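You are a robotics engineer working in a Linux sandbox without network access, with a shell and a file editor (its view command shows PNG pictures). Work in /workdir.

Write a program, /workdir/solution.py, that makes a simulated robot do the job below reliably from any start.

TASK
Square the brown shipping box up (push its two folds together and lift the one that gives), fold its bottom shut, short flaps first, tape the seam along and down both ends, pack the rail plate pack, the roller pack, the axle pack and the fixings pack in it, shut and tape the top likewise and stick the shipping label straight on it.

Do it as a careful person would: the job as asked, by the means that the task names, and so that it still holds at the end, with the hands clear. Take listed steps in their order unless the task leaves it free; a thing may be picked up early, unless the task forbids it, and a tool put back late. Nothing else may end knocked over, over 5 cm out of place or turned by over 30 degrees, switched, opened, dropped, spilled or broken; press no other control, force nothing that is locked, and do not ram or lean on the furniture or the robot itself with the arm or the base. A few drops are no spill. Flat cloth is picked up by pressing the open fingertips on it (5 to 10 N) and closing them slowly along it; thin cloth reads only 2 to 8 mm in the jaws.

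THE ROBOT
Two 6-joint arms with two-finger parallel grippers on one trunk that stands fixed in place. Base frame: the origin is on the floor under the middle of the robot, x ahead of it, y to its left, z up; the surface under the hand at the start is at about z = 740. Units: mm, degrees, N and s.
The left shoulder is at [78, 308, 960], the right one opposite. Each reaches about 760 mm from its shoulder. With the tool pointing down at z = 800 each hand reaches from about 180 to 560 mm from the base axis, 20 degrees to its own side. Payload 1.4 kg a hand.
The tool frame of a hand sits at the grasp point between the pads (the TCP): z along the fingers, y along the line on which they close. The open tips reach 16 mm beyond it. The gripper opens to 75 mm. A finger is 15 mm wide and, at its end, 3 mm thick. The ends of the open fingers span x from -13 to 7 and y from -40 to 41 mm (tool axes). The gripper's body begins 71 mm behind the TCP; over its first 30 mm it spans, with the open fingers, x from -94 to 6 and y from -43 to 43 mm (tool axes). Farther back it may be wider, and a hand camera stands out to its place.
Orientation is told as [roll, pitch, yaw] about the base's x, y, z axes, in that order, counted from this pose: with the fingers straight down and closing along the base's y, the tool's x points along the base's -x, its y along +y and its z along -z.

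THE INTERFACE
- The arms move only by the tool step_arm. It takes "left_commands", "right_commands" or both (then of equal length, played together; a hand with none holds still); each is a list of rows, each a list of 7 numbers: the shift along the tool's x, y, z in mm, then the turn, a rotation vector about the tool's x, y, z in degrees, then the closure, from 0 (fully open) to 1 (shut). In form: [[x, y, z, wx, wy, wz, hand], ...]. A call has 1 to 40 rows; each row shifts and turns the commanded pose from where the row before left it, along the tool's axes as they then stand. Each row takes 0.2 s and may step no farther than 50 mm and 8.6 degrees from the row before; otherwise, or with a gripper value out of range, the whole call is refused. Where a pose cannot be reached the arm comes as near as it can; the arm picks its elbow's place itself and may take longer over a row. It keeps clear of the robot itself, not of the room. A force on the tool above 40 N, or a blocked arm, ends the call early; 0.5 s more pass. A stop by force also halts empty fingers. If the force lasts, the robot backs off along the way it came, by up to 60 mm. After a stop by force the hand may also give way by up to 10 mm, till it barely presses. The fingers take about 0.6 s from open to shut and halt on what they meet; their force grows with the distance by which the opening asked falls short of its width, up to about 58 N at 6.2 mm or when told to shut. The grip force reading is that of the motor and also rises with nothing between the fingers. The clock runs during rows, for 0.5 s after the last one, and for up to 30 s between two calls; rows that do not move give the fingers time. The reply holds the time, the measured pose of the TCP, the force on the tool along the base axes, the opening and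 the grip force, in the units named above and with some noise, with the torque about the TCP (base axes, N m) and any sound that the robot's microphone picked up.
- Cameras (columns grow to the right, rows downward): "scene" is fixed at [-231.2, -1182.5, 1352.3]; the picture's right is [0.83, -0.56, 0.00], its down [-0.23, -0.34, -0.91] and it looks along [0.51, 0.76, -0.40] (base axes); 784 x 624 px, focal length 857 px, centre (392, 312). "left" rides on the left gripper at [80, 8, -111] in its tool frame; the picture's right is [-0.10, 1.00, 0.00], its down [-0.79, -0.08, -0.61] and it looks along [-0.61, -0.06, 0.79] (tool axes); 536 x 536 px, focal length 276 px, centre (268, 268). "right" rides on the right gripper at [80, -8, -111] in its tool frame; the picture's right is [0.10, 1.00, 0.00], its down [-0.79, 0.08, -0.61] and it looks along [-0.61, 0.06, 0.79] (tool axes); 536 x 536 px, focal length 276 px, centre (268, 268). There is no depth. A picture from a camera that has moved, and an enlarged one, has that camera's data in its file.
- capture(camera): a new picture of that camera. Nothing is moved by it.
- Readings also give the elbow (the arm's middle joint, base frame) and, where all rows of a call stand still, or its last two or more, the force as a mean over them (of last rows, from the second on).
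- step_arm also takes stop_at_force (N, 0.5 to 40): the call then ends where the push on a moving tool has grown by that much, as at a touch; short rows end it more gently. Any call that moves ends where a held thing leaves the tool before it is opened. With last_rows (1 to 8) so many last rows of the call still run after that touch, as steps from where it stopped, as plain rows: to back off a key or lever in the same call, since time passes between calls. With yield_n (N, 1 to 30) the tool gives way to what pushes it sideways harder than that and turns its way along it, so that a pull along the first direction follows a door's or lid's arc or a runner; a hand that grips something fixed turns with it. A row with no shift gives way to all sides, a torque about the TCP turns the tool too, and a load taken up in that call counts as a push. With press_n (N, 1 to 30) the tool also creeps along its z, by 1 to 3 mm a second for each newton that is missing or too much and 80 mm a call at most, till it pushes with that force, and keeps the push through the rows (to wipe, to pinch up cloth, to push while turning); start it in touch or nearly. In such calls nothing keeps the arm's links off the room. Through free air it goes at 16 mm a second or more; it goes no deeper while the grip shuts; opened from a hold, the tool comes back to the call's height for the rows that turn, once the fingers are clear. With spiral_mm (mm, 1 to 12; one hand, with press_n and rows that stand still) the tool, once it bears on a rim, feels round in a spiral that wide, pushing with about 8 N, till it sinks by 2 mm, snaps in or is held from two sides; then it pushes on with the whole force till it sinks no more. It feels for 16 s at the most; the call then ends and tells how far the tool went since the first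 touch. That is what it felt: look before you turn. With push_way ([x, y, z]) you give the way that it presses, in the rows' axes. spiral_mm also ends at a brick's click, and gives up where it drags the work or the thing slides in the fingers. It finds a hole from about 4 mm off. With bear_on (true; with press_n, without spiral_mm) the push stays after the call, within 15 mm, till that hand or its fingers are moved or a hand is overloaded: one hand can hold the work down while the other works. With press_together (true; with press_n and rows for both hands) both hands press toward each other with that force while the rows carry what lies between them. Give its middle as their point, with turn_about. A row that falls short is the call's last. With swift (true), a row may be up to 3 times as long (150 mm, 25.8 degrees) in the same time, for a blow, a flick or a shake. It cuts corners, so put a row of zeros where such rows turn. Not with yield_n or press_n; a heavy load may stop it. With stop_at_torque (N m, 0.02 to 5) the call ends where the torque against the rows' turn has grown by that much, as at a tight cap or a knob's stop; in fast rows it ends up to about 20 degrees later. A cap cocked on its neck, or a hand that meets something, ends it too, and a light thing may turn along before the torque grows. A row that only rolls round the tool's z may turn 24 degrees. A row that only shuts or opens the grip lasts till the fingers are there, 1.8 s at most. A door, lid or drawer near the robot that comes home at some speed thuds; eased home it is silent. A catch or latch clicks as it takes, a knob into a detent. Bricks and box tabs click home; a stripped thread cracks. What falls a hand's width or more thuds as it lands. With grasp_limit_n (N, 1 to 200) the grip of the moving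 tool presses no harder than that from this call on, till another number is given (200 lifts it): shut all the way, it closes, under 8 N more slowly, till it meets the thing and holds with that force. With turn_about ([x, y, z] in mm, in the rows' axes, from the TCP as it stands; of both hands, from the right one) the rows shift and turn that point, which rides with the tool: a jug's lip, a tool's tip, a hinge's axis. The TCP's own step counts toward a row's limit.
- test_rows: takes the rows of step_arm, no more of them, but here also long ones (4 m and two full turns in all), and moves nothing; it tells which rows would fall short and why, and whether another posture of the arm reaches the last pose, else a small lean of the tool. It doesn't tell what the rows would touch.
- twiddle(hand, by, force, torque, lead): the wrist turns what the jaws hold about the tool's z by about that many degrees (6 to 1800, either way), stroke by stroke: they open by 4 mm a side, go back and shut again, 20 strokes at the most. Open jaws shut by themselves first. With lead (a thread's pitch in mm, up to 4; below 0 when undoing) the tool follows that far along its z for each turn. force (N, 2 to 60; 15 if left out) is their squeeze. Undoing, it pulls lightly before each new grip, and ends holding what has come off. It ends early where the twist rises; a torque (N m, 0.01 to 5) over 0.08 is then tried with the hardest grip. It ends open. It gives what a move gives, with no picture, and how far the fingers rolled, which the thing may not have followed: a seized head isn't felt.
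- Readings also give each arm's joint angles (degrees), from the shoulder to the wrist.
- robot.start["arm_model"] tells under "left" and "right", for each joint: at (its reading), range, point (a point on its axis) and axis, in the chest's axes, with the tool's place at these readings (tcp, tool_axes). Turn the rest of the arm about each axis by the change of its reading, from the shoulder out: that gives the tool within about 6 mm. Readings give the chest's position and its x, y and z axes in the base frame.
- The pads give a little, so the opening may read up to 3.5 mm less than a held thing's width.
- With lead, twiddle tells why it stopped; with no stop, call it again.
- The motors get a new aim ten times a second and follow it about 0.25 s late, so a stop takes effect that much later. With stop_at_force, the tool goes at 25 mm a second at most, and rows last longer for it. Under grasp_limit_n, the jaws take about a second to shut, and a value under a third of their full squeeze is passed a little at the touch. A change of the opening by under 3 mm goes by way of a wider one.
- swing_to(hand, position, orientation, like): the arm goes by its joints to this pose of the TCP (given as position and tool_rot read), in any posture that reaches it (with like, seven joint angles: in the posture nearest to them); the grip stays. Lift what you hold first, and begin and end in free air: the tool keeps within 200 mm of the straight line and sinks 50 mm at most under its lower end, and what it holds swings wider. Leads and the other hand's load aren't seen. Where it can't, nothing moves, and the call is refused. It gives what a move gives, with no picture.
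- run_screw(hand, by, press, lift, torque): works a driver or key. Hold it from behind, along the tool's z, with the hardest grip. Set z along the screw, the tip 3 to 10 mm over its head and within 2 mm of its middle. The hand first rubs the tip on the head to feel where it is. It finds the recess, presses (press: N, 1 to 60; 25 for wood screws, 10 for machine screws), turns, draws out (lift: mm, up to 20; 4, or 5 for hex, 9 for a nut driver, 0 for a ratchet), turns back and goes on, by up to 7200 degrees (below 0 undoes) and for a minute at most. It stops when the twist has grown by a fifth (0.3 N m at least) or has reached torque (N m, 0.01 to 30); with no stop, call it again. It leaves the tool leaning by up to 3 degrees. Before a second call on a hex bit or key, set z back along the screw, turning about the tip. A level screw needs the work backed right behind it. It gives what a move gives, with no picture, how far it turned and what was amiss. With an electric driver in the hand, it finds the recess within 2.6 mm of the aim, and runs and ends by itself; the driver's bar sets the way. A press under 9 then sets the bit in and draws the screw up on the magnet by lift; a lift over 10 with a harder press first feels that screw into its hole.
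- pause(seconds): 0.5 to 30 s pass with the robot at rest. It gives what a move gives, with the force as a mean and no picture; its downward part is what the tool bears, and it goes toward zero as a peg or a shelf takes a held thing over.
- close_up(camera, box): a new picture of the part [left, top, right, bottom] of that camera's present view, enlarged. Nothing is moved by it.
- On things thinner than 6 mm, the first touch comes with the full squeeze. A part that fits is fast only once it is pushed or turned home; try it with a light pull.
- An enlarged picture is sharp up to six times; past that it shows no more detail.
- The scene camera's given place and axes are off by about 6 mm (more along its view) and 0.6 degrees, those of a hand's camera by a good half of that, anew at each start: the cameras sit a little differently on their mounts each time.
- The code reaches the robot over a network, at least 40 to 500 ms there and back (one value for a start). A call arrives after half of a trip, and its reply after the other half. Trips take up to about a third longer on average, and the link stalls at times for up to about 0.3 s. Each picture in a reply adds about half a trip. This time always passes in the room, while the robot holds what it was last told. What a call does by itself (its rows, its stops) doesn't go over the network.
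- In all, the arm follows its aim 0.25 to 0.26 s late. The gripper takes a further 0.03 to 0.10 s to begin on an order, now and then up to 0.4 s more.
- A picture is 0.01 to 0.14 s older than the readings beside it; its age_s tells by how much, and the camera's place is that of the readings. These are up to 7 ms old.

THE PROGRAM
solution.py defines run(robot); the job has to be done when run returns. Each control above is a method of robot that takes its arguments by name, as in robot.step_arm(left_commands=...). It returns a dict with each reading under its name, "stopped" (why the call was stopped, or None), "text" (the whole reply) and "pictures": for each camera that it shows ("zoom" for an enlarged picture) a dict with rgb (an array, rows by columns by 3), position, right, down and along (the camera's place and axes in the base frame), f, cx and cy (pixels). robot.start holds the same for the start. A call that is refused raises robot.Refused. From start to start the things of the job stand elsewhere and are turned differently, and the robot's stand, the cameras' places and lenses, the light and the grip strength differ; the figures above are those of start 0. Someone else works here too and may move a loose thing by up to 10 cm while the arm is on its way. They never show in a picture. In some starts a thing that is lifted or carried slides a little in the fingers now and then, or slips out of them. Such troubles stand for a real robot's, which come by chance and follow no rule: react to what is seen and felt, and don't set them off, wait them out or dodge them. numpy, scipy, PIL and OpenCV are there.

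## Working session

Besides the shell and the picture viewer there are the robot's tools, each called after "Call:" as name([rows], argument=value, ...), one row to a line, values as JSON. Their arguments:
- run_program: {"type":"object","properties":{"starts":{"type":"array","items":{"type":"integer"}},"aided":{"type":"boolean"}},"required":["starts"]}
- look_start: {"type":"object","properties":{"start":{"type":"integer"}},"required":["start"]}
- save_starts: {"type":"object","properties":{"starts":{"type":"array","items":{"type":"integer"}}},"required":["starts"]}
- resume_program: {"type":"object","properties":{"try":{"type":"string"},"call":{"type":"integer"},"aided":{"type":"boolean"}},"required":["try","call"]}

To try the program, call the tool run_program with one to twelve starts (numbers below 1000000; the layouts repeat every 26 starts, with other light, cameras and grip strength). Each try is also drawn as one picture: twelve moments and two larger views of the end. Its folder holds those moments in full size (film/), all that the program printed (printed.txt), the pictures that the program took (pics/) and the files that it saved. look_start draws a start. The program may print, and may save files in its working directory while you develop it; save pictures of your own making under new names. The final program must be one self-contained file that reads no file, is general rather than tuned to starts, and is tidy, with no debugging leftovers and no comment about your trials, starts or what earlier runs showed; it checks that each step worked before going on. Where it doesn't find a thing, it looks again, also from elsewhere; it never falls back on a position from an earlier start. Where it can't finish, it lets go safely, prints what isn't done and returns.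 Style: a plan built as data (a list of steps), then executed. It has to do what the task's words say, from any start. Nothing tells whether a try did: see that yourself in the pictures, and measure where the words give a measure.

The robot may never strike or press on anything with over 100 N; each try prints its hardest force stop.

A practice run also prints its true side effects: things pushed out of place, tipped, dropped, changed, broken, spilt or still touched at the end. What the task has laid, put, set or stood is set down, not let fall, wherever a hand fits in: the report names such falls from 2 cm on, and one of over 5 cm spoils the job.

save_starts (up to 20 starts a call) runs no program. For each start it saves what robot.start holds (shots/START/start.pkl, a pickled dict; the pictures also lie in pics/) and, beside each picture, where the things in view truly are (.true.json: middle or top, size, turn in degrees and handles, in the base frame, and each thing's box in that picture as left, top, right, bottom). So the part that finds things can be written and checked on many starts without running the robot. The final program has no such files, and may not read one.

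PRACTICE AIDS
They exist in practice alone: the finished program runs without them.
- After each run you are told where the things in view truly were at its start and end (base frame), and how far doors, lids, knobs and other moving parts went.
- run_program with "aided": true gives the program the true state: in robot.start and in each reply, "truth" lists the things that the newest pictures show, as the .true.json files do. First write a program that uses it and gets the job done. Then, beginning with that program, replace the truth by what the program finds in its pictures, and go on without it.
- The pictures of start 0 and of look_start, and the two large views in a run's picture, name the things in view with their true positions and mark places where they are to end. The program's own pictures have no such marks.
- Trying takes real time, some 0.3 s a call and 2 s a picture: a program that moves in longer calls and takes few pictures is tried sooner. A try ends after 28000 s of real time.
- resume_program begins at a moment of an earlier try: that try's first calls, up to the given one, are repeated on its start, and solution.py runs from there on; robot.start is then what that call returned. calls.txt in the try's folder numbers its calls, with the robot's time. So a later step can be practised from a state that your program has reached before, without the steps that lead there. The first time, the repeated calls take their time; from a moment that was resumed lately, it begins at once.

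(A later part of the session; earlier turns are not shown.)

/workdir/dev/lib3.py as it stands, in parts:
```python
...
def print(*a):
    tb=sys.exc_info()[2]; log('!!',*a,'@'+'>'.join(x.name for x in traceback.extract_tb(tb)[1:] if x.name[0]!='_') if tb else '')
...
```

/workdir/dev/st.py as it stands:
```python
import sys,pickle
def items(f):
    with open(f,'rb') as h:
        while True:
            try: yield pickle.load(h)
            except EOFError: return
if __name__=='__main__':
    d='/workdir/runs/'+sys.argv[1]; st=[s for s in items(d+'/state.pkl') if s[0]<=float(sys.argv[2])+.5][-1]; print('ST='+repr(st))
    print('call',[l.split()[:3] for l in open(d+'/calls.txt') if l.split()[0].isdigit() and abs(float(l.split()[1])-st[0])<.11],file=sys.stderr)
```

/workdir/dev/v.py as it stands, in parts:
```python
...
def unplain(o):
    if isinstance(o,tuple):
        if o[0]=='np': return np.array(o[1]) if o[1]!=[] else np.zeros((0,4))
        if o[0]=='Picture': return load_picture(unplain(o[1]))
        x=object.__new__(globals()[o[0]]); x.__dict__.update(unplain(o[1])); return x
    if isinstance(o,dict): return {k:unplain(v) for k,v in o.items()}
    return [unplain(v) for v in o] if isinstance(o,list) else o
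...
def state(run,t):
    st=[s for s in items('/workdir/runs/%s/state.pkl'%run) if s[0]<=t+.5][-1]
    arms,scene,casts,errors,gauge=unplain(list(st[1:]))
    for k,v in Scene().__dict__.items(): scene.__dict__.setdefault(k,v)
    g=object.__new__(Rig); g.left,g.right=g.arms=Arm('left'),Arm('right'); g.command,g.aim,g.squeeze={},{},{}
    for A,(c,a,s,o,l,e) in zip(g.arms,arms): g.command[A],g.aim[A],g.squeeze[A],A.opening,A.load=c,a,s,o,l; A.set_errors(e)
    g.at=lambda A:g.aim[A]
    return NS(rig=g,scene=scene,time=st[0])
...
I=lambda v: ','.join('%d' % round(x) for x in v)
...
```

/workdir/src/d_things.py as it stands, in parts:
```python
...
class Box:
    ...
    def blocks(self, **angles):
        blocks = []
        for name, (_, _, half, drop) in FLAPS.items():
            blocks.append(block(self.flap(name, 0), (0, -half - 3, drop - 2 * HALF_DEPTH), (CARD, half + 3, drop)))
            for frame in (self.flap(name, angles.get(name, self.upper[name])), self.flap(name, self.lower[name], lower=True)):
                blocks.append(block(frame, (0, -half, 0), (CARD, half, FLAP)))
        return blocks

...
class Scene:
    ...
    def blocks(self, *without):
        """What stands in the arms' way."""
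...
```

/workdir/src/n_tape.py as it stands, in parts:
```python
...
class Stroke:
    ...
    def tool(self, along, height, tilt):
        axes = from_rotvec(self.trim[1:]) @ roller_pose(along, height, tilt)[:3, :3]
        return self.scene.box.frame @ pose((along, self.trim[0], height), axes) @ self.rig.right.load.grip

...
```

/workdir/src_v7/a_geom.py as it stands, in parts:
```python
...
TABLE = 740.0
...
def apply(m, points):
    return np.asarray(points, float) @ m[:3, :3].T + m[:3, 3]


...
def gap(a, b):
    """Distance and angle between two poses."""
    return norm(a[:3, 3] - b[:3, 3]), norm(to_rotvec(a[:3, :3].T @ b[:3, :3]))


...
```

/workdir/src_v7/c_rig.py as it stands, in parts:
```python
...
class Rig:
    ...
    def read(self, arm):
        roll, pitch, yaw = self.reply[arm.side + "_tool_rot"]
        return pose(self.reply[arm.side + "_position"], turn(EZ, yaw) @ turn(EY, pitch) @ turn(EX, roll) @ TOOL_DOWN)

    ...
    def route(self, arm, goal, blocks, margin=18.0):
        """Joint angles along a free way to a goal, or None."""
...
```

```bash
cd /workdir && cat src/b_body.py | sed -n 1,200p; grep -n "^def \|^[A-Z_, ]* = " src/a_geom.py
```

```text
# ---------------------------------------------------------------- the arms
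# Joints: base, shoulder, elbow, wrist pitch, wrist yaw, roll; both arms are counted in the same sense.

ARM_BASE = {"left": vec(60, 300, 960), "right": vec(60, -300, 960)}
SHOULDER_OUT, UPPER_ARM, FOREARM, FOREARM_RISE, WRIST_LINK = 20.0, 264.0, 245.0, 60.0, 74.0
WRIST_IN_TOOL = vec(-44.0, 0.0, -166.3)
TIP = vec(-1, 0, 16)
JOINT_LOW = vec(-148, -88, 31, -88, -88, -118)  # with a straighter elbow the force readings run wild
JOINT_HIGH = vec(148, 118, 175, 88, 88, 118)
JOINT_ZERO = vec(0, 0, 90, 0, 0, 0)
ARM_CHAIN = [(vec(0, 0, 0), EZ), (vec(SHOULDER_OUT, 0, 0), EY), (vec(0, 0, UPPER_ARM), EY),
             (vec(FOREARM, 0, FOREARM_RISE), EY), (vec(WRIST_LINK, 0, 0), EZ), (vec(0, 0, 0), EX)]
TOOL_ON_WRIST = pose((166.3, 0, -44.0), np.array([[0, 0, 1.0], [0, 1, 0], [-1, 0, 0]]))
GIVE = np.degrees(1 / vec(80, 80, 80, 10, 10, 10))  # degrees per N m by which a joint trails its command
MOST_LEAD = 88.0  # an arm that trails its command by much more counts as blocked
FLEX = vec(0, 0.09, 0.04, 0.85, 0.85, 0.85)  # degrees per N m by which a link bends, unseen by the readings
USUAL_ERRORS = vec(0, -0.4, 0.2, *np.zeros(7), -1, *np.zeros(7))

# An arm is a set of balls: x, y, z in the tool frame, and radius.
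FINGER_BALLS = np.array([(3, 1, 13, 3), (-6, 1, 13, 3), (2, 2, -5, 5), (-22, 2, -5, 5), (0, 6, -25, 8),
                         (-42, 5, -25, 8), (-3, 13, -46, 11), (-48, 13, -46, 11), (-86, 4, -46, 9)], float)
HAND_BALLS = np.array([(-44, 0, -90, 35), (-44, 0, -128, 33), (-44, 0, -166, 37), (-20, 35, -66, 16),
                       (-20, -35, -66, 16), (-68, 35, -66, 16), (-68, -35, -66, 16), (88, 0, -120, 19),
                       (55, 0, -110, 9), (20, 0, -100, 9)], float)
FINGER_COUNT = 2 * len(FINGER_BALLS)
HAND_COUNT = FINGER_COUNT + len(HAND_BALLS)
ARM_COUNT = HAND_COUNT + 12


def solve_joints(tool):
    """Joint angles for a tool pose, given from the arm's base, and how far the arm is from full stretch."""
    wrist = apply(tool, WRIST_IN_TOOL)
    base = heading(wrist)
    plane = turn(EZ, base)
    along = plane.T @ tool[:3, 2]
    yaw = math.degrees(math.asin(min(1.0, max(-1.0, along[1]))))
    dip = wrap(heading((along[0], -along[2])) - 45) + 45
    out = math.hypot(wrist[0], wrist[1]) - SHOULDER_OUT - WRIST_LINK * cos(dip)
    up = wrist[2] + WRIST_LINK * sin(dip)
    span, fore = math.hypot(out, up), math.hypot(FOREARM, FOREARM_RISE)
    used = min(max(span, 20.0), UPPER_ARM + fore - 0.01)
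    inner = math.degrees(math.acos((UPPER_ARM ** 2 + used ** 2 - fore ** 2) / (2 * UPPER_ARM * used)))
    shoulder = heading((up, out)) - inner
    fore_dip = heading((FOREARM, FOREARM_RISE)) - heading(vec(out, up) - UPPER_ARM * vec(sin(shoulder), cos(shoulder)))
    roll_frame = (plane @ turn(EY, dip) @ turn(EZ, yaw)).T @ tool[:3, 1]
    joints = vec(base, shoulder, 90 + fore_dip - shoulder, dip - fore_dip, yaw, heading(roll_frame[1:]))
    return joints, UPPER_ARM + fore - span


def chain(base, joints):
    """Tool pose, and a point and the direction of each joint's axis."""
    m, points, axes = base, [], []
    for (offset, axis), angle in zip(ARM_CHAIN, joints - JOINT_ZERO):
        m = m @ pose(offset, from_rotvec(axis * angle))
        points.append(m[:3, 3])
        axes.append(m[:3, :3] @ axis)
    return m @ TOOL_ON_WRIST, np.array(points), np.array(axes)


def torques(points, axes, at, force):
    """Torque (N m) about each joint of a force that acts at a point."""
    return np.sum(np.cross(at - points, force) * axes, axis=1) / 1000


def sag(joints):
    """How far the links bend under their own weight."""
    tool, points, axes = chain(np.eye(4), joints)
    masses = [(6, 7, apply(tool, (-38, 0, -95))), (4, 4, points[4]), (3, 6.5, points[3]), (2, 11.5, points[2])]
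    total = np.zeros(6)
    for count, weight, at in masses:
        arm = at - points[:count]
        total[:count] += weight * (arm[:, 0] * axes[:count, 1] - arm[:, 1] * axes[:count, 0]) / 1000
    return FLEX * total


class Load:
    """What a hand holds. The grip is the tool's pose in the thing's frame, in which its centre and balls are given too."""

    def __init__(self, name=None, grip=np.eye(4), weight=0.0, centre=(0, 0, 0), balls=()):
        self.name, self.grip, self.weight = name, grip, weight
        self.centre, self.balls = apply(inverse(grip), centre), moved_balls(inverse(grip), np.reshape(balls, (-1, 4)))


class Arm:
    """One arm. Its errors are: six joint offsets, the shift and tilt of its base, and those of its camera."""

    def __init__(self, side):
        self.side, self.outward = side, -1.0 if side == "left" else 1.0
        self.opening, self.load = 75.0, Load()
        self.set_errors(USUAL_ERRORS)

    def set_errors(self, errors):
        self.errors = errors
        self.base = pose(ARM_BASE[self.side]) @ small_pose(errors[6:12])

    def joints(self, tool):
        return solve_joints(inverse(self.base) @ tool)[0]

    def tool(self, joints):
        return chain(self.base, joints)[0]

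    def unwound(self, tool):
        """A pose, rolled back a little if it takes the last joint too near its limit."""
        roll = self.joints(tool)[5] - self.errors[5]
        back = np.sign(roll) * ramp(abs(roll) - JOINT_HIGH[5], (-8, 12), (0, -20))
        return tool @ pose(WRIST_IN_TOOL, turn(EZ, back)) @ pose(-WRIST_IN_TOOL)

    def true_pose(self, read):
        joints = solve_joints(shifted(read, -ARM_BASE[self.side]))[0] + self.errors[:6]
        return self.tool(joints + sag(joints))

    def read_pose(self, true):
        joints = self.joints(true)
        return chain(pose(ARM_BASE[self.side]), np.clip(joints - sag(joints) - self.errors[:6], JOINT_LOW, JOINT_HIGH))[0]

    def strain(self, tool, force, at):
        """The joint angles at a pose, and their torques when a point of the tool exerts a force."""
        joints = self.joints(tool)
        _, points, axes = chain(self.base, joints)
        return joints, torques(points, axes, apply(tool, at), np.asarray(force, float))

    def pressing(self, tool, force, at=TIP):
        """The pose to ask for so that the soft arm, standing at the tool pose, exerts a force with one of its points."""
        joints, torque = self.strain(tool, force, at)
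        lead = GIVE * torque
        return self.tool(joints + lead / max(1.0, gap(tool, self.tool(joints + lead))[0] / MOST_LEAD))

    def against_load(self, tool, give):
        """The pose that results where each joint yields to lifting the load by so many degrees per N m."""
        if not self.load.weight:
            return tool
        joints, torque = self.strain(tool, self.load.weight * EZ, self.load.centre)
        return self.tool(joints + give * torque)

    def shape(self, tool, opening=None):
        """The balls of the arm (fingers, hand, links, load), and the room left to its limits and to itself."""
        joints, slack = solve_joints(inverse(self.base) @ tool)
        _, points, axes = chain(self.base, joints)
        shoulder, elbow, pitch, wrist = points[1:5]
        finger = FINGER_BALLS + (0, (self.opening if opening is None else opening) / 2, 0, 0)
        hand = np.vstack([np.stack([finger, finger * (1, -1, 1, 1)], axis=1).reshape(-1, 4), HAND_BALLS])
        bend = elbow + turn(axes[1], joints[1] + joints[2] - 90) @ EZ * FOREARM_RISE
        links = [(*(wrist + 55 * axes[4]), 34), (*(wrist + 82 * axes[4]), 35), (*pitch, 42)]
        links += [(*(pitch + share * (bend - pitch)), 34) for share in (0.25, 0.5, 0.75, 1.0)]
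        links += [(*(elbow + share * (shoulder - elbow)), radius)
                  for share, radius in ((0, 50), (0.3, 38), (0.55, 38), (0.8, 40), (1, 50))]
        balls = np.vstack([moved_balls(tool, hand), links, moved_balls(tool, self.load.balls)])
        carried = np.delete(balls, np.s_[HAND_COUNT:ARM_COUNT], axis=0)
        read = joints - self.errors[:6]
        spare = min(np.delete(read - JOINT_LOW, 2).min(), np.min(JOINT_HIGH - read), slack / 2 - 2, between(carried, np.array(links[-4:])) - 10)
        return balls, float(spare)


# ---------------------------------------------------------------- room
# Everything that is not an arm is a block: a pose and three half sizes.

def moved_balls(frame, balls):
    return np.column_stack([apply(frame, balls[:, :3]), balls[:, 3]])


def between(some, others):
    """Room between two sets of balls."""
    return float(np.min(np.linalg.norm(some[:, None, :3] - others[:, :3], axis=2) - some[:, 3:] - others[:, 3]))


def block(frame, low, high):
    low, high = vec(*low), vec(*high)
    return frame @ pose((low + high) / 2), (high - low) / 2


def speckle(solid):
    """Balls of no size all over a block."""
    frame, half = solid
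    grid = np.stack(np.meshgrid(*[np.linspace(-size, size, int(size / 13) + 2) for size in half], 0), axis=-1).reshape(-1, 4)
    return moved_balls(frame, grid[np.any(np.abs(grid[:, :3]) > half - 0.01, axis=1)])


def clearances(balls, blocks):
    """Room between each ball and the nearest block; below zero inside one."""
    if not blocks:
        return np.full(len(balls), 999.0)
    frames, halves = np.array([b[0] for b in blocks]), np.array([b[1] for b in blocks])
    beyond = np.abs((balls[None, :, :3] - frames[:, None, :3, 3]) @ frames[:, :3, :3]) - halves[:, None]
    return (np.linalg.norm(np.maximum(beyond, 0), axis=2) + np.minimum(beyond.max(axis=2), 0)).min(axis=0) - balls[:, 3]


TABLE_BLOCK = block(np.eye(4), (-300, -1500, 0), (1500, 1500, TABLE))
STAND_BLOCKS = [block(np.eye(4), (-400, -450, 800), (160, 450, 862)), block(np.eye(4), (-400, -450, 0), (115, 450, 800)),
                block(np.eye(4), (-60, -35, 0), (15, 35, 1700))]


13:SIDES = ("left", "right")
14:TABLE = 740.0
15:EX, EY, EZ = np.eye(3)
16:TOOL_DOWN = np.diag([-1.0, 1.0, -1.0])
19:def vec(*values):
23:def norm(v):
27:def unit(v):
31:def sin(angle):
35:def cos(angle):
39:def heading(v):
43:def wrap(angle, period=360.0):
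47:def turn(axis, angle):
51:def from_rotvec(w):
55:def to_rotvec(rot):
59:def pose(point=(0, 0, 0), rot=None):
67:def small_pose(six):
71:def flat_pose(x, y, z, yaw):
75:def inverse(m):
79:def apply(m, points):
83:def shifted(m, by):
87:def blend(a, b, share):
92:def gap(a, b):
97:def strayed(a, b, distance, angle):
101:def tool_axes(along, closing):
108:def pointing(lean_x, lean_y, roll):
114:def level(v):
118:def ramp(value, at, gives):
```

```bash
cd /workdir && cat > tmp/h3.py <<'EOF'
exec(open('dev/v.py').read())
import re
# path of the gun's centre while carried
def trace(job,goal,blocks,tag):
    g=job.rig; A=g.right; way=g.route(A,goal,blocks) or g.route(A,goal,blocks,margin=6.0)
    pts=[apply(A.tool(j),A.load.centre) for j in way]
    n=sum(max(np.divide(gap(A.tool(a),A.tool(b)),(32,6.5))) for a,b in zip(way,way[1:]))
    print(tag,'rows %d'%n,' '.join('%s'%I(p-(0,0,TABLE)) for p in [pts[int(k)] for k in np.linspace(0,len(pts)-1,8)]),'q',I(way[0]),'>',I(way[-1]))
for run in ('063_start56','063_start57','063_start73'):
    sts=list(items('runs/%s/state.pkl'%run)); L=[l for l in open('runs/%s/moves.txt'%run)]
    prev=None
    for i,st in enumerate(sts):
        arms=unplain(list(st[1:2]))[0]; ld=arms[1][4]
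        if prev is not None and ld.name=='gun' and prev[1][4].name=='gun' and gap(prev[1][1],arms[1][1])[1]>50:
            job=state(run,sts[i-1][0]-.49); trace(job,arms[1][1],job.scene.blocks('gun'),'%s %d'%(run[-2:],st[0]))
        prev=arms
EOF
python3 tmp/h3.py; for r in 057_start39:422 060_start53:946 061_start44:409 063_start54:498 063_start70:508 063_start72:670 063_start93:862; do R=${r%:*}; T=${r#*:}; echo $R; awk -v a=$T '$1>=a' runs/$R/log.txt | grep " gun [0-9]" | head -2 | cut -c1-80; done
```

```text
56 383 rows 32 413,-516,119 449,-455,201 451,-404,262 455,-375,319 480,-359,386 487,-363,340 487,-363,303 480,-359,256 q -52,23,107,47,9,109 > -27,-1,118,-7,56,-6
56 441 rows 44 254,39,322 313,-146,432 250,-365,481 327,-338,458 397,-354,408 427,-399,304 420,-492,244 413,-516,104 q 84,-6,110,3,-56,-5 > -52,25,109,43,9,108
56 853 rows 31 412,-518,119 435,-467,170 435,-410,217 429,-381,244 444,-373,276 465,-372,276 467,-374,223 460,-370,173 q -52,23,107,47,9,108 > -30,2,136,-29,55,-6
56 911 rows 48 263,44,239 276,-84,288 315,-251,315 396,-282,329 410,-369,259 389,-429,207 390,-473,225 412,-518,100 q 83,1,121,-11,-60,-2 > -52,25,109,43,9,108
57 433 rows 30 455,-469,119 455,-469,179 483,-417,246 501,-380,299 534,-348,368 548,-342,350 549,-342,303 541,-339,256 q -42,46,72,66,9,77 > -22,13,103,-5,58,-7
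57 492 rows 53 273,31,322 274,36,430 210,80,459 326,-57,390 349,-195,349 521,-421,389 509,-506,251 454,-469,100 q 79,-11,115,1,-45,-9 > -43,47,74,62,9,77
57 870 rows 27 459,-472,119 473,-437,166 476,-408,203 481,-388,233 492,-371,268 507,-358,289 511,-360,236 504,-357,173 q -42,47,70,66,9,77 > -25,12,125,-27,56,-6
57 931 rows 48 270,35,239 231,12,395 250,-50,494 394,-103,496 516,-241,470 562,-477,416 512,-507,225 458,-472,102 q 81,-3,126,-12,-53,-4 > -43,48,71,64,9,77
73 459 rows 32 481,-478,119 481,-478,179 501,-406,263 505,-370,314 534,-357,367 551,-354,350 552,-355,303 544,-352,256 q -42,37,86,56,9,98 > -23,12,103,-5,58,-7
73 524 rows 56 282,22,322 283,25,437 225,69,456 337,-69,382 397,-213,352 527,-488,463 500,-476,271 481,-478,103 q 78,-13,118,-2,-45,-11 > -42,38,88,53,9,98
73 965 rows 30 483,-477,119 496,-433,168 492,-389,213 494,-368,244 510,-361,273 530,-357,276 533,-358,223 526,-355,173 q -42,37,86,56,9,97 > -24,14,122,-27,56,-5
73 1029 rows 50 290,36,239 247,5,411 281,-59,503 423,-130,506 530,-289,485 547,-501,417 501,-477,256 482,-477,102 q 79,-4,129,-21,-49,-9 > -43,38,88,53,9,97
057_start39
432   gun 3 NONE q0.21/5.6 []
432   gun 3 NONE q0.22/5.5 []
060_start53
955   gun 3 759,-613,14  q0.86/1.8
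959   gun 2 762,-617,14 err 3,0,0 q0.69/2.0
061_start44
418   gun 3 539,-601,18 err -1,1,0 q0.97/2.8
446   gun 2 538,-604,18 err -2,-2,0 q0.96/1.9
063_start54
510   gun 3 683,-438,96  q0.95/3.3
602   gun 3 682,-440,95  q0.96/3.2
063_start70
519   gun 3 651,-383,110  q0.94/5.1
568   gun 2 NONE q0.02/14.3 []
063_start72
680   gun 3 NONE q0.20/9.3 []
680   gun 3 NONE q0.19/9.7 []
063_start93
875   gun 3 837,-303,101  q0.89/4.9
1014   gun 3 840,-303,100  q0.90/4.1
```

```bash
cd /workdir && for r in 063_start54:600 063_start70:519 063_start93:1014; do R=${r%:*}; T=${r#*:}; echo $R; awk -v a=$T '$1>=a' runs/$R/log.txt | grep " gun [0-9]\|!!\|== tape\|== put_gun" | head -14 | cut -c1-150; done; cat src/m_flaps.py
```

```text
063_start54
602   gun 3 682,-440,95  q0.96/3.2
668 == tape_seam (1156)
722 !! Trouble: the right arm has no room for this @tape_seam>take_gun>slide_gun>draw_gun_nearer
730   gun 3 682,-440,95  q0.95/3.2
730 == tape_seam (1257)
730 !! Trouble: the right arm has no room for this @tape_seam>take_gun>slide_gun>draw_gun_nearer
741   gun 3 682,-439,96  q0.95/3.2
741 == tape_seam (1281)
741 !! Trouble: the right arm has no room for this @tape_seam>take_gun>slide_gun>draw_gun_nearer
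752   gun 3 682,-440,95  q0.95/3.2
752 == tape_seam (1311)
752 !! Trouble: the right arm has no room for this @tape_seam>take_gun>slide_gun>draw_gun_nearer
766   gun 3 682,-440,95  q0.96/3.2
766 !! Not done: tape the bottom; turn the box over; put the rail plate pack in; see that the rail plate pack lies right; put the roller pack in; see 
063_start70
519   gun 3 651,-383,110  q0.94/5.1
560 == tape_seam (952)
568   gun 2 NONE q0.02/14.3 []
568   gun 3 656,-382,109 err 2,5,-1 q0.77/5.8
578   gun 2 NONE q0.54/9.8 []
578   gun 3 652,-404,103 err 1,4,0 q0.90/3.5
578 !! Trouble: the tape gun is out of reach @tape_seam>take_gun>slide_gun
590   gun 3 650,-405,103  q0.95/3.6
609 == tape_seam (1033)
618   gun 2 650,-405,104 err 1,3,1 q0.92/3.2
626   gun 2 NONE q0.29/11.3 []
626   gun 3 651,-424,90 err 3,4,3 q0.88/4.9
626 !! Trouble: the tape gun is out of reach @tape_seam>take_gun>slide_gun
637   gun 3 654,-427,88 err 1,3,1 q0.94/3.3
063_start93
1014   gun 3 840,-303,100  q0.90/4.1
1447 == tape_seam (1996)
1447 !! Trouble: the right arm has no room for this @tape_seam>take_gun>slide_gun>draw_gun_nearer
1458   gun 3 837,-303,101  q0.88/4.7
1458 == tape_seam (2008)
1458 !! Trouble: the right arm has no room for this @tape_seam>take_gun>slide_gun>draw_gun_nearer
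1467   gun 3 837,-303,101  q0.88/4.6
1467 == tape_seam (2020)
1467 !! Trouble: the right arm has no room for this @tape_seam>take_gun>slide_gun>draw_gun_nearer
1477   gun 3 837,-303,101  q0.86/4.7
1477 == tape_seam (2032)
1477 !! Trouble: the right arm has no room for this @tape_seam>take_gun>slide_gun>draw_gun_nearer
1487   gun 3 837,-303,101  q0.87/4.6
1487 == tape_seam (2043)
# ---------------------------------------------------------------- folding the flaps

FINGER_EDGES = [(vec(x, 3 * side, 16), vec(slope_x, slope_y * side, -1))
                for x, slope_x, slope_y in ((7, 0, 0.32), (-8, -0.6, 0.2)) for side in (1, -1)]
# Two leans and a roll, as a long flap begins to fold and as it ends; with other rolls its edge would catch in the fingers' hollow.
LONG_POSTURES = {"far": [(15, 39, 55), (-15, -4, 25), (-70, -42, -15), (20, 34, 50), (0, 11, 30), (-35, -12, 15)],
                 "near": [(-10, 10, 35), (10, 28, 45), (-115, -75, -48), (15, 25, 45), (20, 35, 45), (-10, 20, 50)]}


def divider(box, at=0.0, above=0.0):
    """An imagined wall across the top of the box that keeps two hands apart."""
    return block(box.frame, (at - 3, -200, box.top + above), (at + 3, 200, box.top + 200))


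def on_flap(rig, box, arm, name):
    """How far a flap is folded, to judge by the fingertips on it, and how far they are from its crease."""
    out, _, up = apply(inverse(box.flap(name, 0)), rig.tip(arm))
    return heading((up, -out)) + heading((math.hypot(out, up), 7)), math.hypot(out, up)


def spread_long_flaps(job):
    """Bends both long flaps outward, against each other, so that the short ones can pass between them."""
    rig, box = job.rig, job.scene.box

    def inside(arm, out, up, force, *lean):
        tool = box.frame @ tip_at((18 * arm.outward, -out * arm.outward, box.top + up), pointing(*arm.outward * vec(*lean)))
        return arm.pressing(tool, -force * arm.outward * box.frame[:3, 1])

    blocks, leans = job.scene.blocks("box") + box.blocks(far=-15, near=-15) + [divider(box)], {}
    for arm in rig.arms:
        leans[arm] = choose(arm, lambda *lean: [(inside(arm, *stage, 0, *lean), blocks) for stage in ((52, 105), (52, 62), (100, 58))], [(-50, -35, -20), (-20, 0, 10), (60, 88, 110)])
        rig.travel(arm, inside(arm, 52, 105, 0, *leans[arm]), job.scene.blocks(), 0)
    for stages in ([(52, 62, 0), (82, 62, 0), (100, 58, 3.5)], [(70, 62, 0), (60, 110, 0)]):
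        rig.move({arm: [inside(arm, *stage, *leans[arm]) for stage in stages] for arm in rig.arms}, speed=60, rest=6)


def short_flap_pose(box, arm, angle, away, early, late, lean_y, roll, aside):
    flap = box.flap(arm.side, angle)
    axes = box.frame[:3, :3] @ pointing(-arm.outward * ramp(angle, (0, 120), (early, late)), lean_y, roll * arm.outward)
    return touching(apply(flap, (CARD + away, aside, ramp(angle, (0, 60, 140), (58, 62, 70)))), flap[:3, 0], axes)


def fold_short_flaps(job):
    """Bends both short flaps deep into the box, against each other, so that they come to rest level."""
    rig, box = job.rig, job.scene.box
    blocks, postures = job.scene.blocks("box") + [divider(box)], {}
    for arm in rig.arms:
        checks = [(angle, away, blocks + box.blocks(**{arm.side: angle})) for angle, away in ((140, 0), (90, 0), (0, 0), (0, 35))]
        postures[arm] = choose(arm, lambda *posture: [(short_flap_pose(box, arm, angle, away, *posture), near) for angle, away, near in checks],
                               [(30, 40, 55), (18, 26, 36), (-8, 5, 20), (45, 85, 100), (-25, 0, 25)])
        rig.travel(arm, short_flap_pose(box, arm, 0, 35, *postures[arm]), job.scene.blocks(), 0)
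    box = expect_box(job)

    def bend(stages):
        rig.move({arm: [arm.pressing(short_flap_pose(box, arm, angle, away, *postures[arm]), -force * box.flap(arm.side, angle)[:3, 0])
                        for angle, away, force in stages] for arm in rig.arms}, rest=1)

    def reached():
        return min(on_flap(rig, box, arm, arm.side)[0] for arm in rig.arms)

    bend([(angle, 0, angle * 0.06) for angle in range(0, 41, 10)])
    if reached() < 15:
        bend([(0, 0, 0), (0, 35, 0)])
        spread_long_flaps(job)
        raise Trouble("a short flap is held back")
    bend([(angle, 0, ramp(angle, (90, 110), (2.4, 3.5))) for angle in range(50, 141, 10)])
    bend([(140, 0, 6)])
    rig.wait(12)
    deepest = reached()
    bend([(120, 0, 0), (100, 0, 0), (80, 0, 0), (60, 0, 0), (40, 40, 0)])
    box.upper.update(left=SHORT_REST, right=SHORT_REST)
    box.skew = 0.0
    see_box(job)
    if deepest < 120:
        raise Trouble("a short flap has not gone down far enough")


def long_flap_pose(box, arm, name, angle, away, depth, along, *posture):
    """The pose in which the side of the fingers bears on a long flap's edge, and the way in which they push it."""
    early, late = np.reshape(posture, (2, 3))
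    lean_x, lean_y, roll = early + ramp(angle, (15, 90), (0, 1)) * (late - early * (1, 1, 0))
    axes = box.frame[:3, :3] @ pointing(-arm.outward * lean_x, lean_y, roll)
    wall, flap = box.flap(name, 0)[:3, :3], box.flap(name, angle)
    slope = max(angle, *(heading((wall.T @ axes @ way)[::-2] * (1, -1)) for _, way in FINGER_EDGES))
    normal = wall @ vec(cos(slope), 0, sin(slope))
    corner = min((corner for corner, _ in FINGER_EDGES), key=lambda corner: normal @ axes @ corner)
    edge = apply(flap, (CARD, 0, FLAP)) + along * box.frame[:3, 0]
    return tip_at(edge + wall @ vec(sin(slope), 0, -cos(slope)) * depth + away * normal, axes, corner), -normal


def plan_long_flap(job, arm, name, along, *others):
    box, blocks = job.scene.box, job.scene.blocks("box")
    checks = [(angle, away, depth, blocks + box.blocks(**{name: angle}) + [divider(box, -60 * arm.outward, 90)] * (angle > 80))
              for angle, away, depth in ((0, 0, 20), (90, 0, 20), (0, 25, 20), (15, 0, 36), (50, 0, 20))]

    def cases(*posture):
        for angle, away, depth, near in checks:
            tool, push = long_flap_pose(box, arm, name, angle, away, depth, along, *posture)
            too_steep = max(0.0, -push[2] - sin(32)) if angle == 0 else 0.0
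            yield shifted(tool, -EZ * (200 * too_steep + 20 * (too_steep > 0))), near, *others

    posture = choose(arm, cases, LONG_POSTURES[name], tries=200)
    return lambda angle, away=0, depth=20: long_flap_pose(job.scene.box, arm, name, angle, away, depth, along, *posture)


def push_long_flap(job, arm, name, way, brace):
    """Folds a long flap with no more force than it takes; brace gives the other hand's pose for the force to be met.

    Tells how far from the flap's edge the fingertips end up."""
    rig, box = job.rig, job.scene.box
    other, force, angle = rig.other(arm), 3.5, ramp(box.upper[name], (10, 50), (0, 40))
    depth = 20 + angle / 6
    rig.move({arm: [way(angle, 15, depth)[0], way(angle, 0, depth)[0]], other: brace(np.zeros(3))}, speed=70, rest=1)
    frame, anchor = box.frame, rig.tip(other)
    for _ in range(20):
        push = way(min(angle + 6, 90))[1] * force
        rig.move({arm: arm.pressing(way(min(angle + ramp(force, (7, 10), (12, 5)), 92), 0, depth)[0], push), other: brace(-level(push))}, speed=70, rest=1)
        box.frame = shifted(frame, frame[:3, 1] * (frame[:3, 1] @ (rig.tip(other) - anchor)))
        before, (angle, radius) = angle, on_flap(rig, box, arm, name)
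        force = min(16.0 if angle - before < 22 else 4.5, max(2.5, force + ramp(angle - before, (2, 10, 14, 22), (1.8, 0, 0, -1.8))))
        if radius > FLAP or angle > 105:
            break
        if angle > 86:
            box.upper[name] = 90.0
            return FLAP - radius
    rig.move({arm: [rig.at(arm), shifted(rig.at(arm), (TABLE + box.top + FLAP + 10 - rig.tip(arm)[2]) * EZ)], other: brace(np.zeros(3))})
    raise Trouble("the %s flap does not fold" % name)


def fold_long_flaps(job):
    """The left hand folds the far flap while the right backs the box, then holds it down while the right folds the near one."""
    rig, scene, box = job.rig, job.scene, job.scene.box
    left, right = rig.arms
    blocks = scene.blocks()
    far = plan_long_flap(job, left, "far", -20)
    swept = np.vstack([left.shape(far(angle)[0], 0)[0] for angle in (0, 50, 90)])
    wall = box.flap("near", 0)

    def backing(away, *lean):
        return touching(apply(wall, (CARD + away, -20, -14)), wall[:3, 0], box.frame[:3, :3] @ pointing(*lean))

    lean = choose(right, lambda *lean: [(backing(away, *lean), blocks, swept) for away in (0, 30)], [(-50, -15, 10), (40, 52, 65), (-90, 0, 90)])
    box.upper["far"] = 90.0
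    near = plan_long_flap(job, right, "near", 15, left.shape(far(90)[0], 0)[0])
    box.upper["far"] = 0.0
    rig.travel(right, backing(30, *lean), blocks, 0)
    rig.travel(left, far(0, 25)[0], blocks, 0)
    box = expect_box(job)
    for last in (False, True):
        depth = push_long_flap(job, left, "far", far, lambda force: right.pressing(backing(0, *lean), force))
        if depth > 18 or last:  # nearer to the seam the fingers would be in the other flap's way
            break
        rig.move({left: [far(angle, away, depth)[0] for angle, away in ((80, 0), (65, 0), (50, 0), (40, 15))]})
    down = far(90, 0, depth)[0]
    rig.move({left: left.pressing(down, -18 * EZ), right: backing(25, *lean)})
    rig.travel(right, near(0, 24)[0], scene.blocks())
    holds = {left: (far, depth), right: (near, push_long_flap(job, right, "near", near, lambda force: left.pressing(down, 1.2 * force - 18 * EZ)))}
    rig.move({arm: arm.pressing(way(90, 0, depth)[0], -600 / (FLAP - depth) * EZ) for arm, (way, depth) in holds.items()})
    rig.wait(15)
    rig.move({arm: [way(angle, away, depth)[0] for angle, away in ((70, 0), (50, 0), (45, 30))] for arm, (way, depth) in holds.items()}, rest=2)
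    box.upper.update(far=LONG_REST, near=LONG_REST)
    box = see_box(job)
    if min(box.upper["far"], box.upper["near"]) < 40:
        raise Trouble("a long flap springs back too far")
```

```bash
cd /workdir && cat dev/sub.py; sed -n 100,121p src/a_geom.py; grep -n "def first_with_room" -A16 src/*.py; grep -n "def touching" -A8 src/*.py; cat dev/dry.py; cat dev/scan.py | head -50
```

```text
def sub(f,*pairs):
    f='/workdir/'+f; s=open(f).read()
    for a,b in pairs:
        assert a in s,(f,a); s=s.replace(a,b)
    open(f,'w').write(s)
def cut(f,a,b,new):
    """replace from marker a up to (not including) marker b (None = end)"""
    f='/workdir/'+f; s=open(f).read(); i=s.index(a); j=len(s) if b is None else s.index(b,i+1)
    open(f,'w').write(s[:i]+new+s[j:])

def tool_axes(along, closing):
    """Tool orientation with the fingers along one direction, closing as nearly as can be along another."""
    z = unit(along)
    y = unit(np.asarray(closing, float) - np.dot(closing, z) * z)
    return np.column_stack([np.cross(y, z), y, z])


def pointing(lean_x, lean_y, roll):
    """Tool pointing down and toward +x and +y by two angles; at roll 0 it closes along x with its camera toward -y."""
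    along = unit((math.tan(math.radians(lean_x)), math.tan(math.radians(lean_y)), -1))
    return turn(along, -roll) @ tool_axes(along, -EX)


def level(v):
    return vec(v[0], v[1], 0)


def ramp(value, at, gives):
    return float(np.interp(value, at, gives))


src/l_carry.py:93:def first_with_room(places, *measures):
src/l_carry.py-94-    """The first place that has ample room by all measures, the cheapest of which comes first, or else the one with most."""
src/l_carry.py-95-    best, most, ample = None, -8.0, 14.0
src/l_carry.py-96-    for place in places:
src/l_carry.py-97-        room = 99.0
src/l_carry.py-98-        for measure in measures:
src/l_carry.py-99-            if room > most + 2:
src/l_carry.py-100-                room, ample = min(room, measure(place)), ample - (measure is measures[-1])
src/l_carry.py-101-        if room > most + 2:
src/l_carry.py-102-            best, most = place, room
src/l_carry.py-103-        if most > ample:
src/l_carry.py-104-            break
src/l_carry.py-105-    if best is None:
src/l_carry.py-106-        raise Trouble("there is no place with room for this")
src/l_carry.py-107-    return best
src/l_carry.py-108-
src/l_carry.py-109-
src/k_square.py:8:def touching(point, normal, axes):
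src/k_square.py-9-    """The pose in which the shut fingertips touch a surface at a point."""
src/k_square.py-10-    return tip_at(point + normal * np.max(TIP_CORNERS @ axes.T @ -normal), axes)
src/k_square.py-11-
src/k_square.py-12-
src/k_square.py-13-def rising_fold(angle):
src/k_square.py-14-    """Where the right fold is, in the flat box's frame, when the short walls stand at an angle."""
src/k_square.py-15-    return vec(HALF_LENGTH + 2 * HALF_WIDTH * cos(angle) + CARD * sin(angle), 0, CARD + (2 * HALF_WIDTH + 2) * sin(angle))
src/k_square.py-16-
# kinematic dry run of the whole plan with perfect sight: python3 dev/dry.py LAYOUT...
exec(open('/workdir/dev/scan.py').read())
import traceback,os
_p=Arm.pressing; NOTES=[]
def pressing(a,tool,*x,**k):
    T=_p(a,tool,*x,**k); v=a.shape(T)[1]
    if v<0: NOTES.append(('press-'+a.side[0],round(v),sys._getframe(1).f_code.co_name))
    return tool
Arm.pressing=pressing; Arm.against_load=lambda a,t,g:t
_b=best_posture
def best_posture(*a,**k):
    Arm.pressing=_p
    try: return _b(*a,**k)
    finally: Arm.pressing=pressing
def choose(arm,*a,**k):
    p,r=best_posture(arm,*a,**k)
    if r<2: NOTES.append(('choose-'+arm.side[0],round(r),sys._getframe(1).f_code.co_name))
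    return p
class Mock:
    class Refused(Exception): pass
    def __init__(s):
        s.r=dict(text='',stopped=None,time=0.); s.A={k:Arm(k) for k in SIDES}; s.T={k:s.A[k].read_pose(lookout(s.A[k])) for k in SIDES}; s.job=None
        for k in SIDES: s.r.update({k+'_width':0,k+'_finger_force':0,k+'_wrist_force':[0,0,0]})
    def step_arm(s,left_commands=None,right_commands=None,**kw):
        g=s.job.rig; f=sys._getframe(2); tag=f.f_code.co_name+':%d'%f.f_lineno*0
        while f.f_code.co_name in('travel','settle','jaws','grip','roll'): f=f.f_back
        tag=f.f_code.co_name
        for i in range(len(left_commands or right_commands)):
            s.r['time']+=.2
            for k,rows in (('left',left_commands),('right',right_commands)):
                if rows: r=rows[i]; s.T[k]=s.T[k]@small_pose(r[:6]); s.r[k+'_width']=75*(1-r[6])
            if i%2: continue
            sh={A.side:A.shape(A.true_pose(s.T[A.side])) for A in g.arms}
            bl=s.job.scene.blocks(*[A.load.name for A in g.arms],'label','box' if tag in('carry_box','square_box','bend','push_long_flap','squeeze') else '')
            for k,v in (('reach-l',sh['left'][1]),('reach-r',sh['right'][1]),('arms',between(sh['left'][0][:ARM_COUNT],sh['right'][0])),*[('hit-'+k[0],clearances(sh[k][0][FINGER_COUNT:ARM_COUNT],bl).min()) for k in SIDES],
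                        *[('load-'+k[0],clearances(sh[k][0],s.job.scene.fixtures()).min()) for k in SIDES]):
                if v<0: NOTES.append((k,round(v),tag))
        s.r['time']+=.7
        return s.pause(0)
    def pause(s,seconds):
        s.r['time']+=seconds
        for k in SIDES:
            s.r[k+'_position']=list(s.T[k][:3,3]); s.r[k+'_tool_rot']=list(Rotation.from_matrix(s.T[k][:3,:3]@TOOL_DOWN).as_euler('xyz',degrees=True))
        return dict(s.r)
see_pack=lambda job,name,*a,**k:job.scene.packs[name]
see_gun=lambda job,*a,**k:job.scene.gun
PLAN=[s for s in PLAN if s[1] not in(centre_in_box,check_label)]
_d=draw_gun_nearer
def draw_gun_nearer(job): _d(job); job.scene.gun=job.scene.gun@pose((-80,50,0),turn(EZ,-22))@pose((80,-50,0))
check_pack_in_hand=check_gun_in_hand=check_label=lambda *a:None
see_box=lambda job,*a,**k:job.scene.box
seek=lambda job,*a,**k:job.scene.feeder
taped=fit_on_table=lambda *a,**k:True
views=lambda *a:[[]]
_fs=fold_short_flaps
def _both(job): spread_long_flaps(job); _fs(job)
PLAN=[(s[0],_both) if s[1] is _fs and "top" in s[0] else s for s in PLAN]
label_in_fingers=lambda job: job.rig.at(job.rig.left)@inverse(job.rig.left.load.grip)@pose(114*EX)
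_g=Rig.grip
def grip(g,arm,f):
    _g(g,arm,f); l=sys._getframe(1).f_locals; arm.opening=l.get('width',22 if 'side' not in l else 2)-2; return arm.opening
Rig.grip=grip
_r=Stroke.roll
def roll(s,*st,**k):
    p=_r(s,*st,**k)
    return p-(10*(p[2]>s.scene.box.top+8 and p[0]>130),0,5*(p[0]<-145))
Stroke.roll=roll
_s=open('/workdir/dev/lib3.py').read(); exec(_s[_s.index('def explain'):_s.index("@hook(Rig,'travel')")]); I=lambda v: ','.join('%d' % round(x) for x in v)
_t=Rig.travel
def travel(g,arm,goal,blocks,*a):
    try: _t(g,arm,goal,blocks,*a)
    except Trouble as t: raise Trouble('no way '+explain(g,arm,goal,blocks))
Rig.travel=travel
def dry_job(n):
    m=Mock(); job=m.job=NS(rig=Rig(m),scene=layout(n).scene,eyes=NS(shoot=lambda *a:0,look=lambda *a:0)); return job
def dry_step(job,text,f,*a):
    NOTES.clear(); t=time.time(); t0=job.rig.reply['time']; err=''
    try: f(job,*a)
    except Trouble as e: err='TROUBLE %s @%s'%(e,[x.name for x in traceback.extract_tb(e.__traceback__)][-3:])
    w={}
    for k,v,tag in NOTES: w[k+'@'+tag]=min(v,w.get(k+'@'+tag,99))
    return w,err,job.rig.reply['time']-t0,time.time()-t
if __name__=='__main__' and 'dry' in sys.argv[0]:
  for n in map(int,sys.argv[1:]):
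    job=dry_job(n); T=time.time(); places=[]
    for text,*step in PLAN[1:]:
        w,err,st,ct=dry_step(job,text,*step); b=tuple(int(v) for v in place_of(job.scene.box.frame).round())
        if b not in places[-1:]: places.append(b)
        if w or err or os.environ.get('V'): print(' ',n,text[:24],w,err,*(['%d+%ds'%(st,ct)] if os.environ.get('V') else []))
        if err: break
    print(n,'sim %d cpu %d'%(job.rig.reply['time'],time.time()-T),*places,flush=True)
import sys,glob,time; sys.path.insert(0,'/workdir/dev')
exec(''.join(open(f).read() for f in sorted(glob.glob('/workdir/src/*.py'))))
from truth import *
np.set_printoptions(precision=1,suppress=True,linewidth=170)
from types import SimpleNamespace as NS
def fake():
    l,r=Arm('left'),Arm('right'); return NS(rig=NS(arms=(l,r),left=l,right=r),scene=Scene())
def layout(n):
    j=fake(); t=truth(n); s=j.scene; s.left_edge=392
    if 'brown shipping box' in t: b=t['brown shipping box']; s.flat=flat_pose(*b['centre'][:2],740,b['yaw'])
    else: b=t['brown shipping box inside']; s.flat=flat_pose(*b['top'][:2],740,b['yaw'])@pose((0,45,0))
    b=t['shipping label']; s.feeder=flat_pose(*b['centre'][:2],740,b['yaw']+90)
    s.packs={k:flat_pose(*t[k+' pack']['centre'],t[k+' pack']['yaw']) for k in PACKS}
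    lo=min([apply(s.flat,[(u,-136,0) for u in(-120,290)])[:,0].min()]+[apply(F,CUBE*PACKS[k]/2)[:,0].min() for k,F in s.packs.items()]); s.front_edge=lo-10
    s.board=flat_pose(apply(s.flat,[(u,136,0) for u in(-120,290)])[:,0].max()+40,apply(s.flat,(85,0,0))[1]+60,740,-3)
    s.gun=flat_pose(*(apply(s.flat,(290,0,0))[:2]+(190,-170)),769,5)
    s.box=tube(s.flat,0); s.gun_home=s.gun; s.board[0,3]=max(s.board[0,3],*[F[0,3]+75 for F in s.packs.values() if F[1,3]<-30],0)
    s.board[1,3]=min(s.board[1,3],s.feeder[1,3]-290) if s.feeder[0,3]+90>s.board[0,3] else s.board[1,3]
    return j
_layout=layout
def layout(n):
    import pickle
    from st import items
    def unplain(o):
        if isinstance(o,tuple):
            if o[0]=='np': return np.array(o[1]) if o[1]!=[] else np.zeros((0,4))
            x=object.__new__(globals()[o[0]]); x.__dict__.update(unplain(o[1])); return x
        if isinstance(o,dict): return {k:unplain(v) for k,v in o.items()}
        return [unplain(v) for v in o] if isinstance(o,list) else o
    for f in sorted(glob.glob('/workdir/runs/*/state.pkl'))[::-1]:
        if int(f.split('start')[1].split('/')[0])%26==n and int(f.split('/')[3][:3])>=57:
            for st in items(f):
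                s=unplain(st[2])
                if s.gun_home is not None:
                    if st[0]>140: break
                    j=fake(); j.scene.__dict__.update(s.__dict__); return j
    print('(made-up scene)'); return _layout(n)
```

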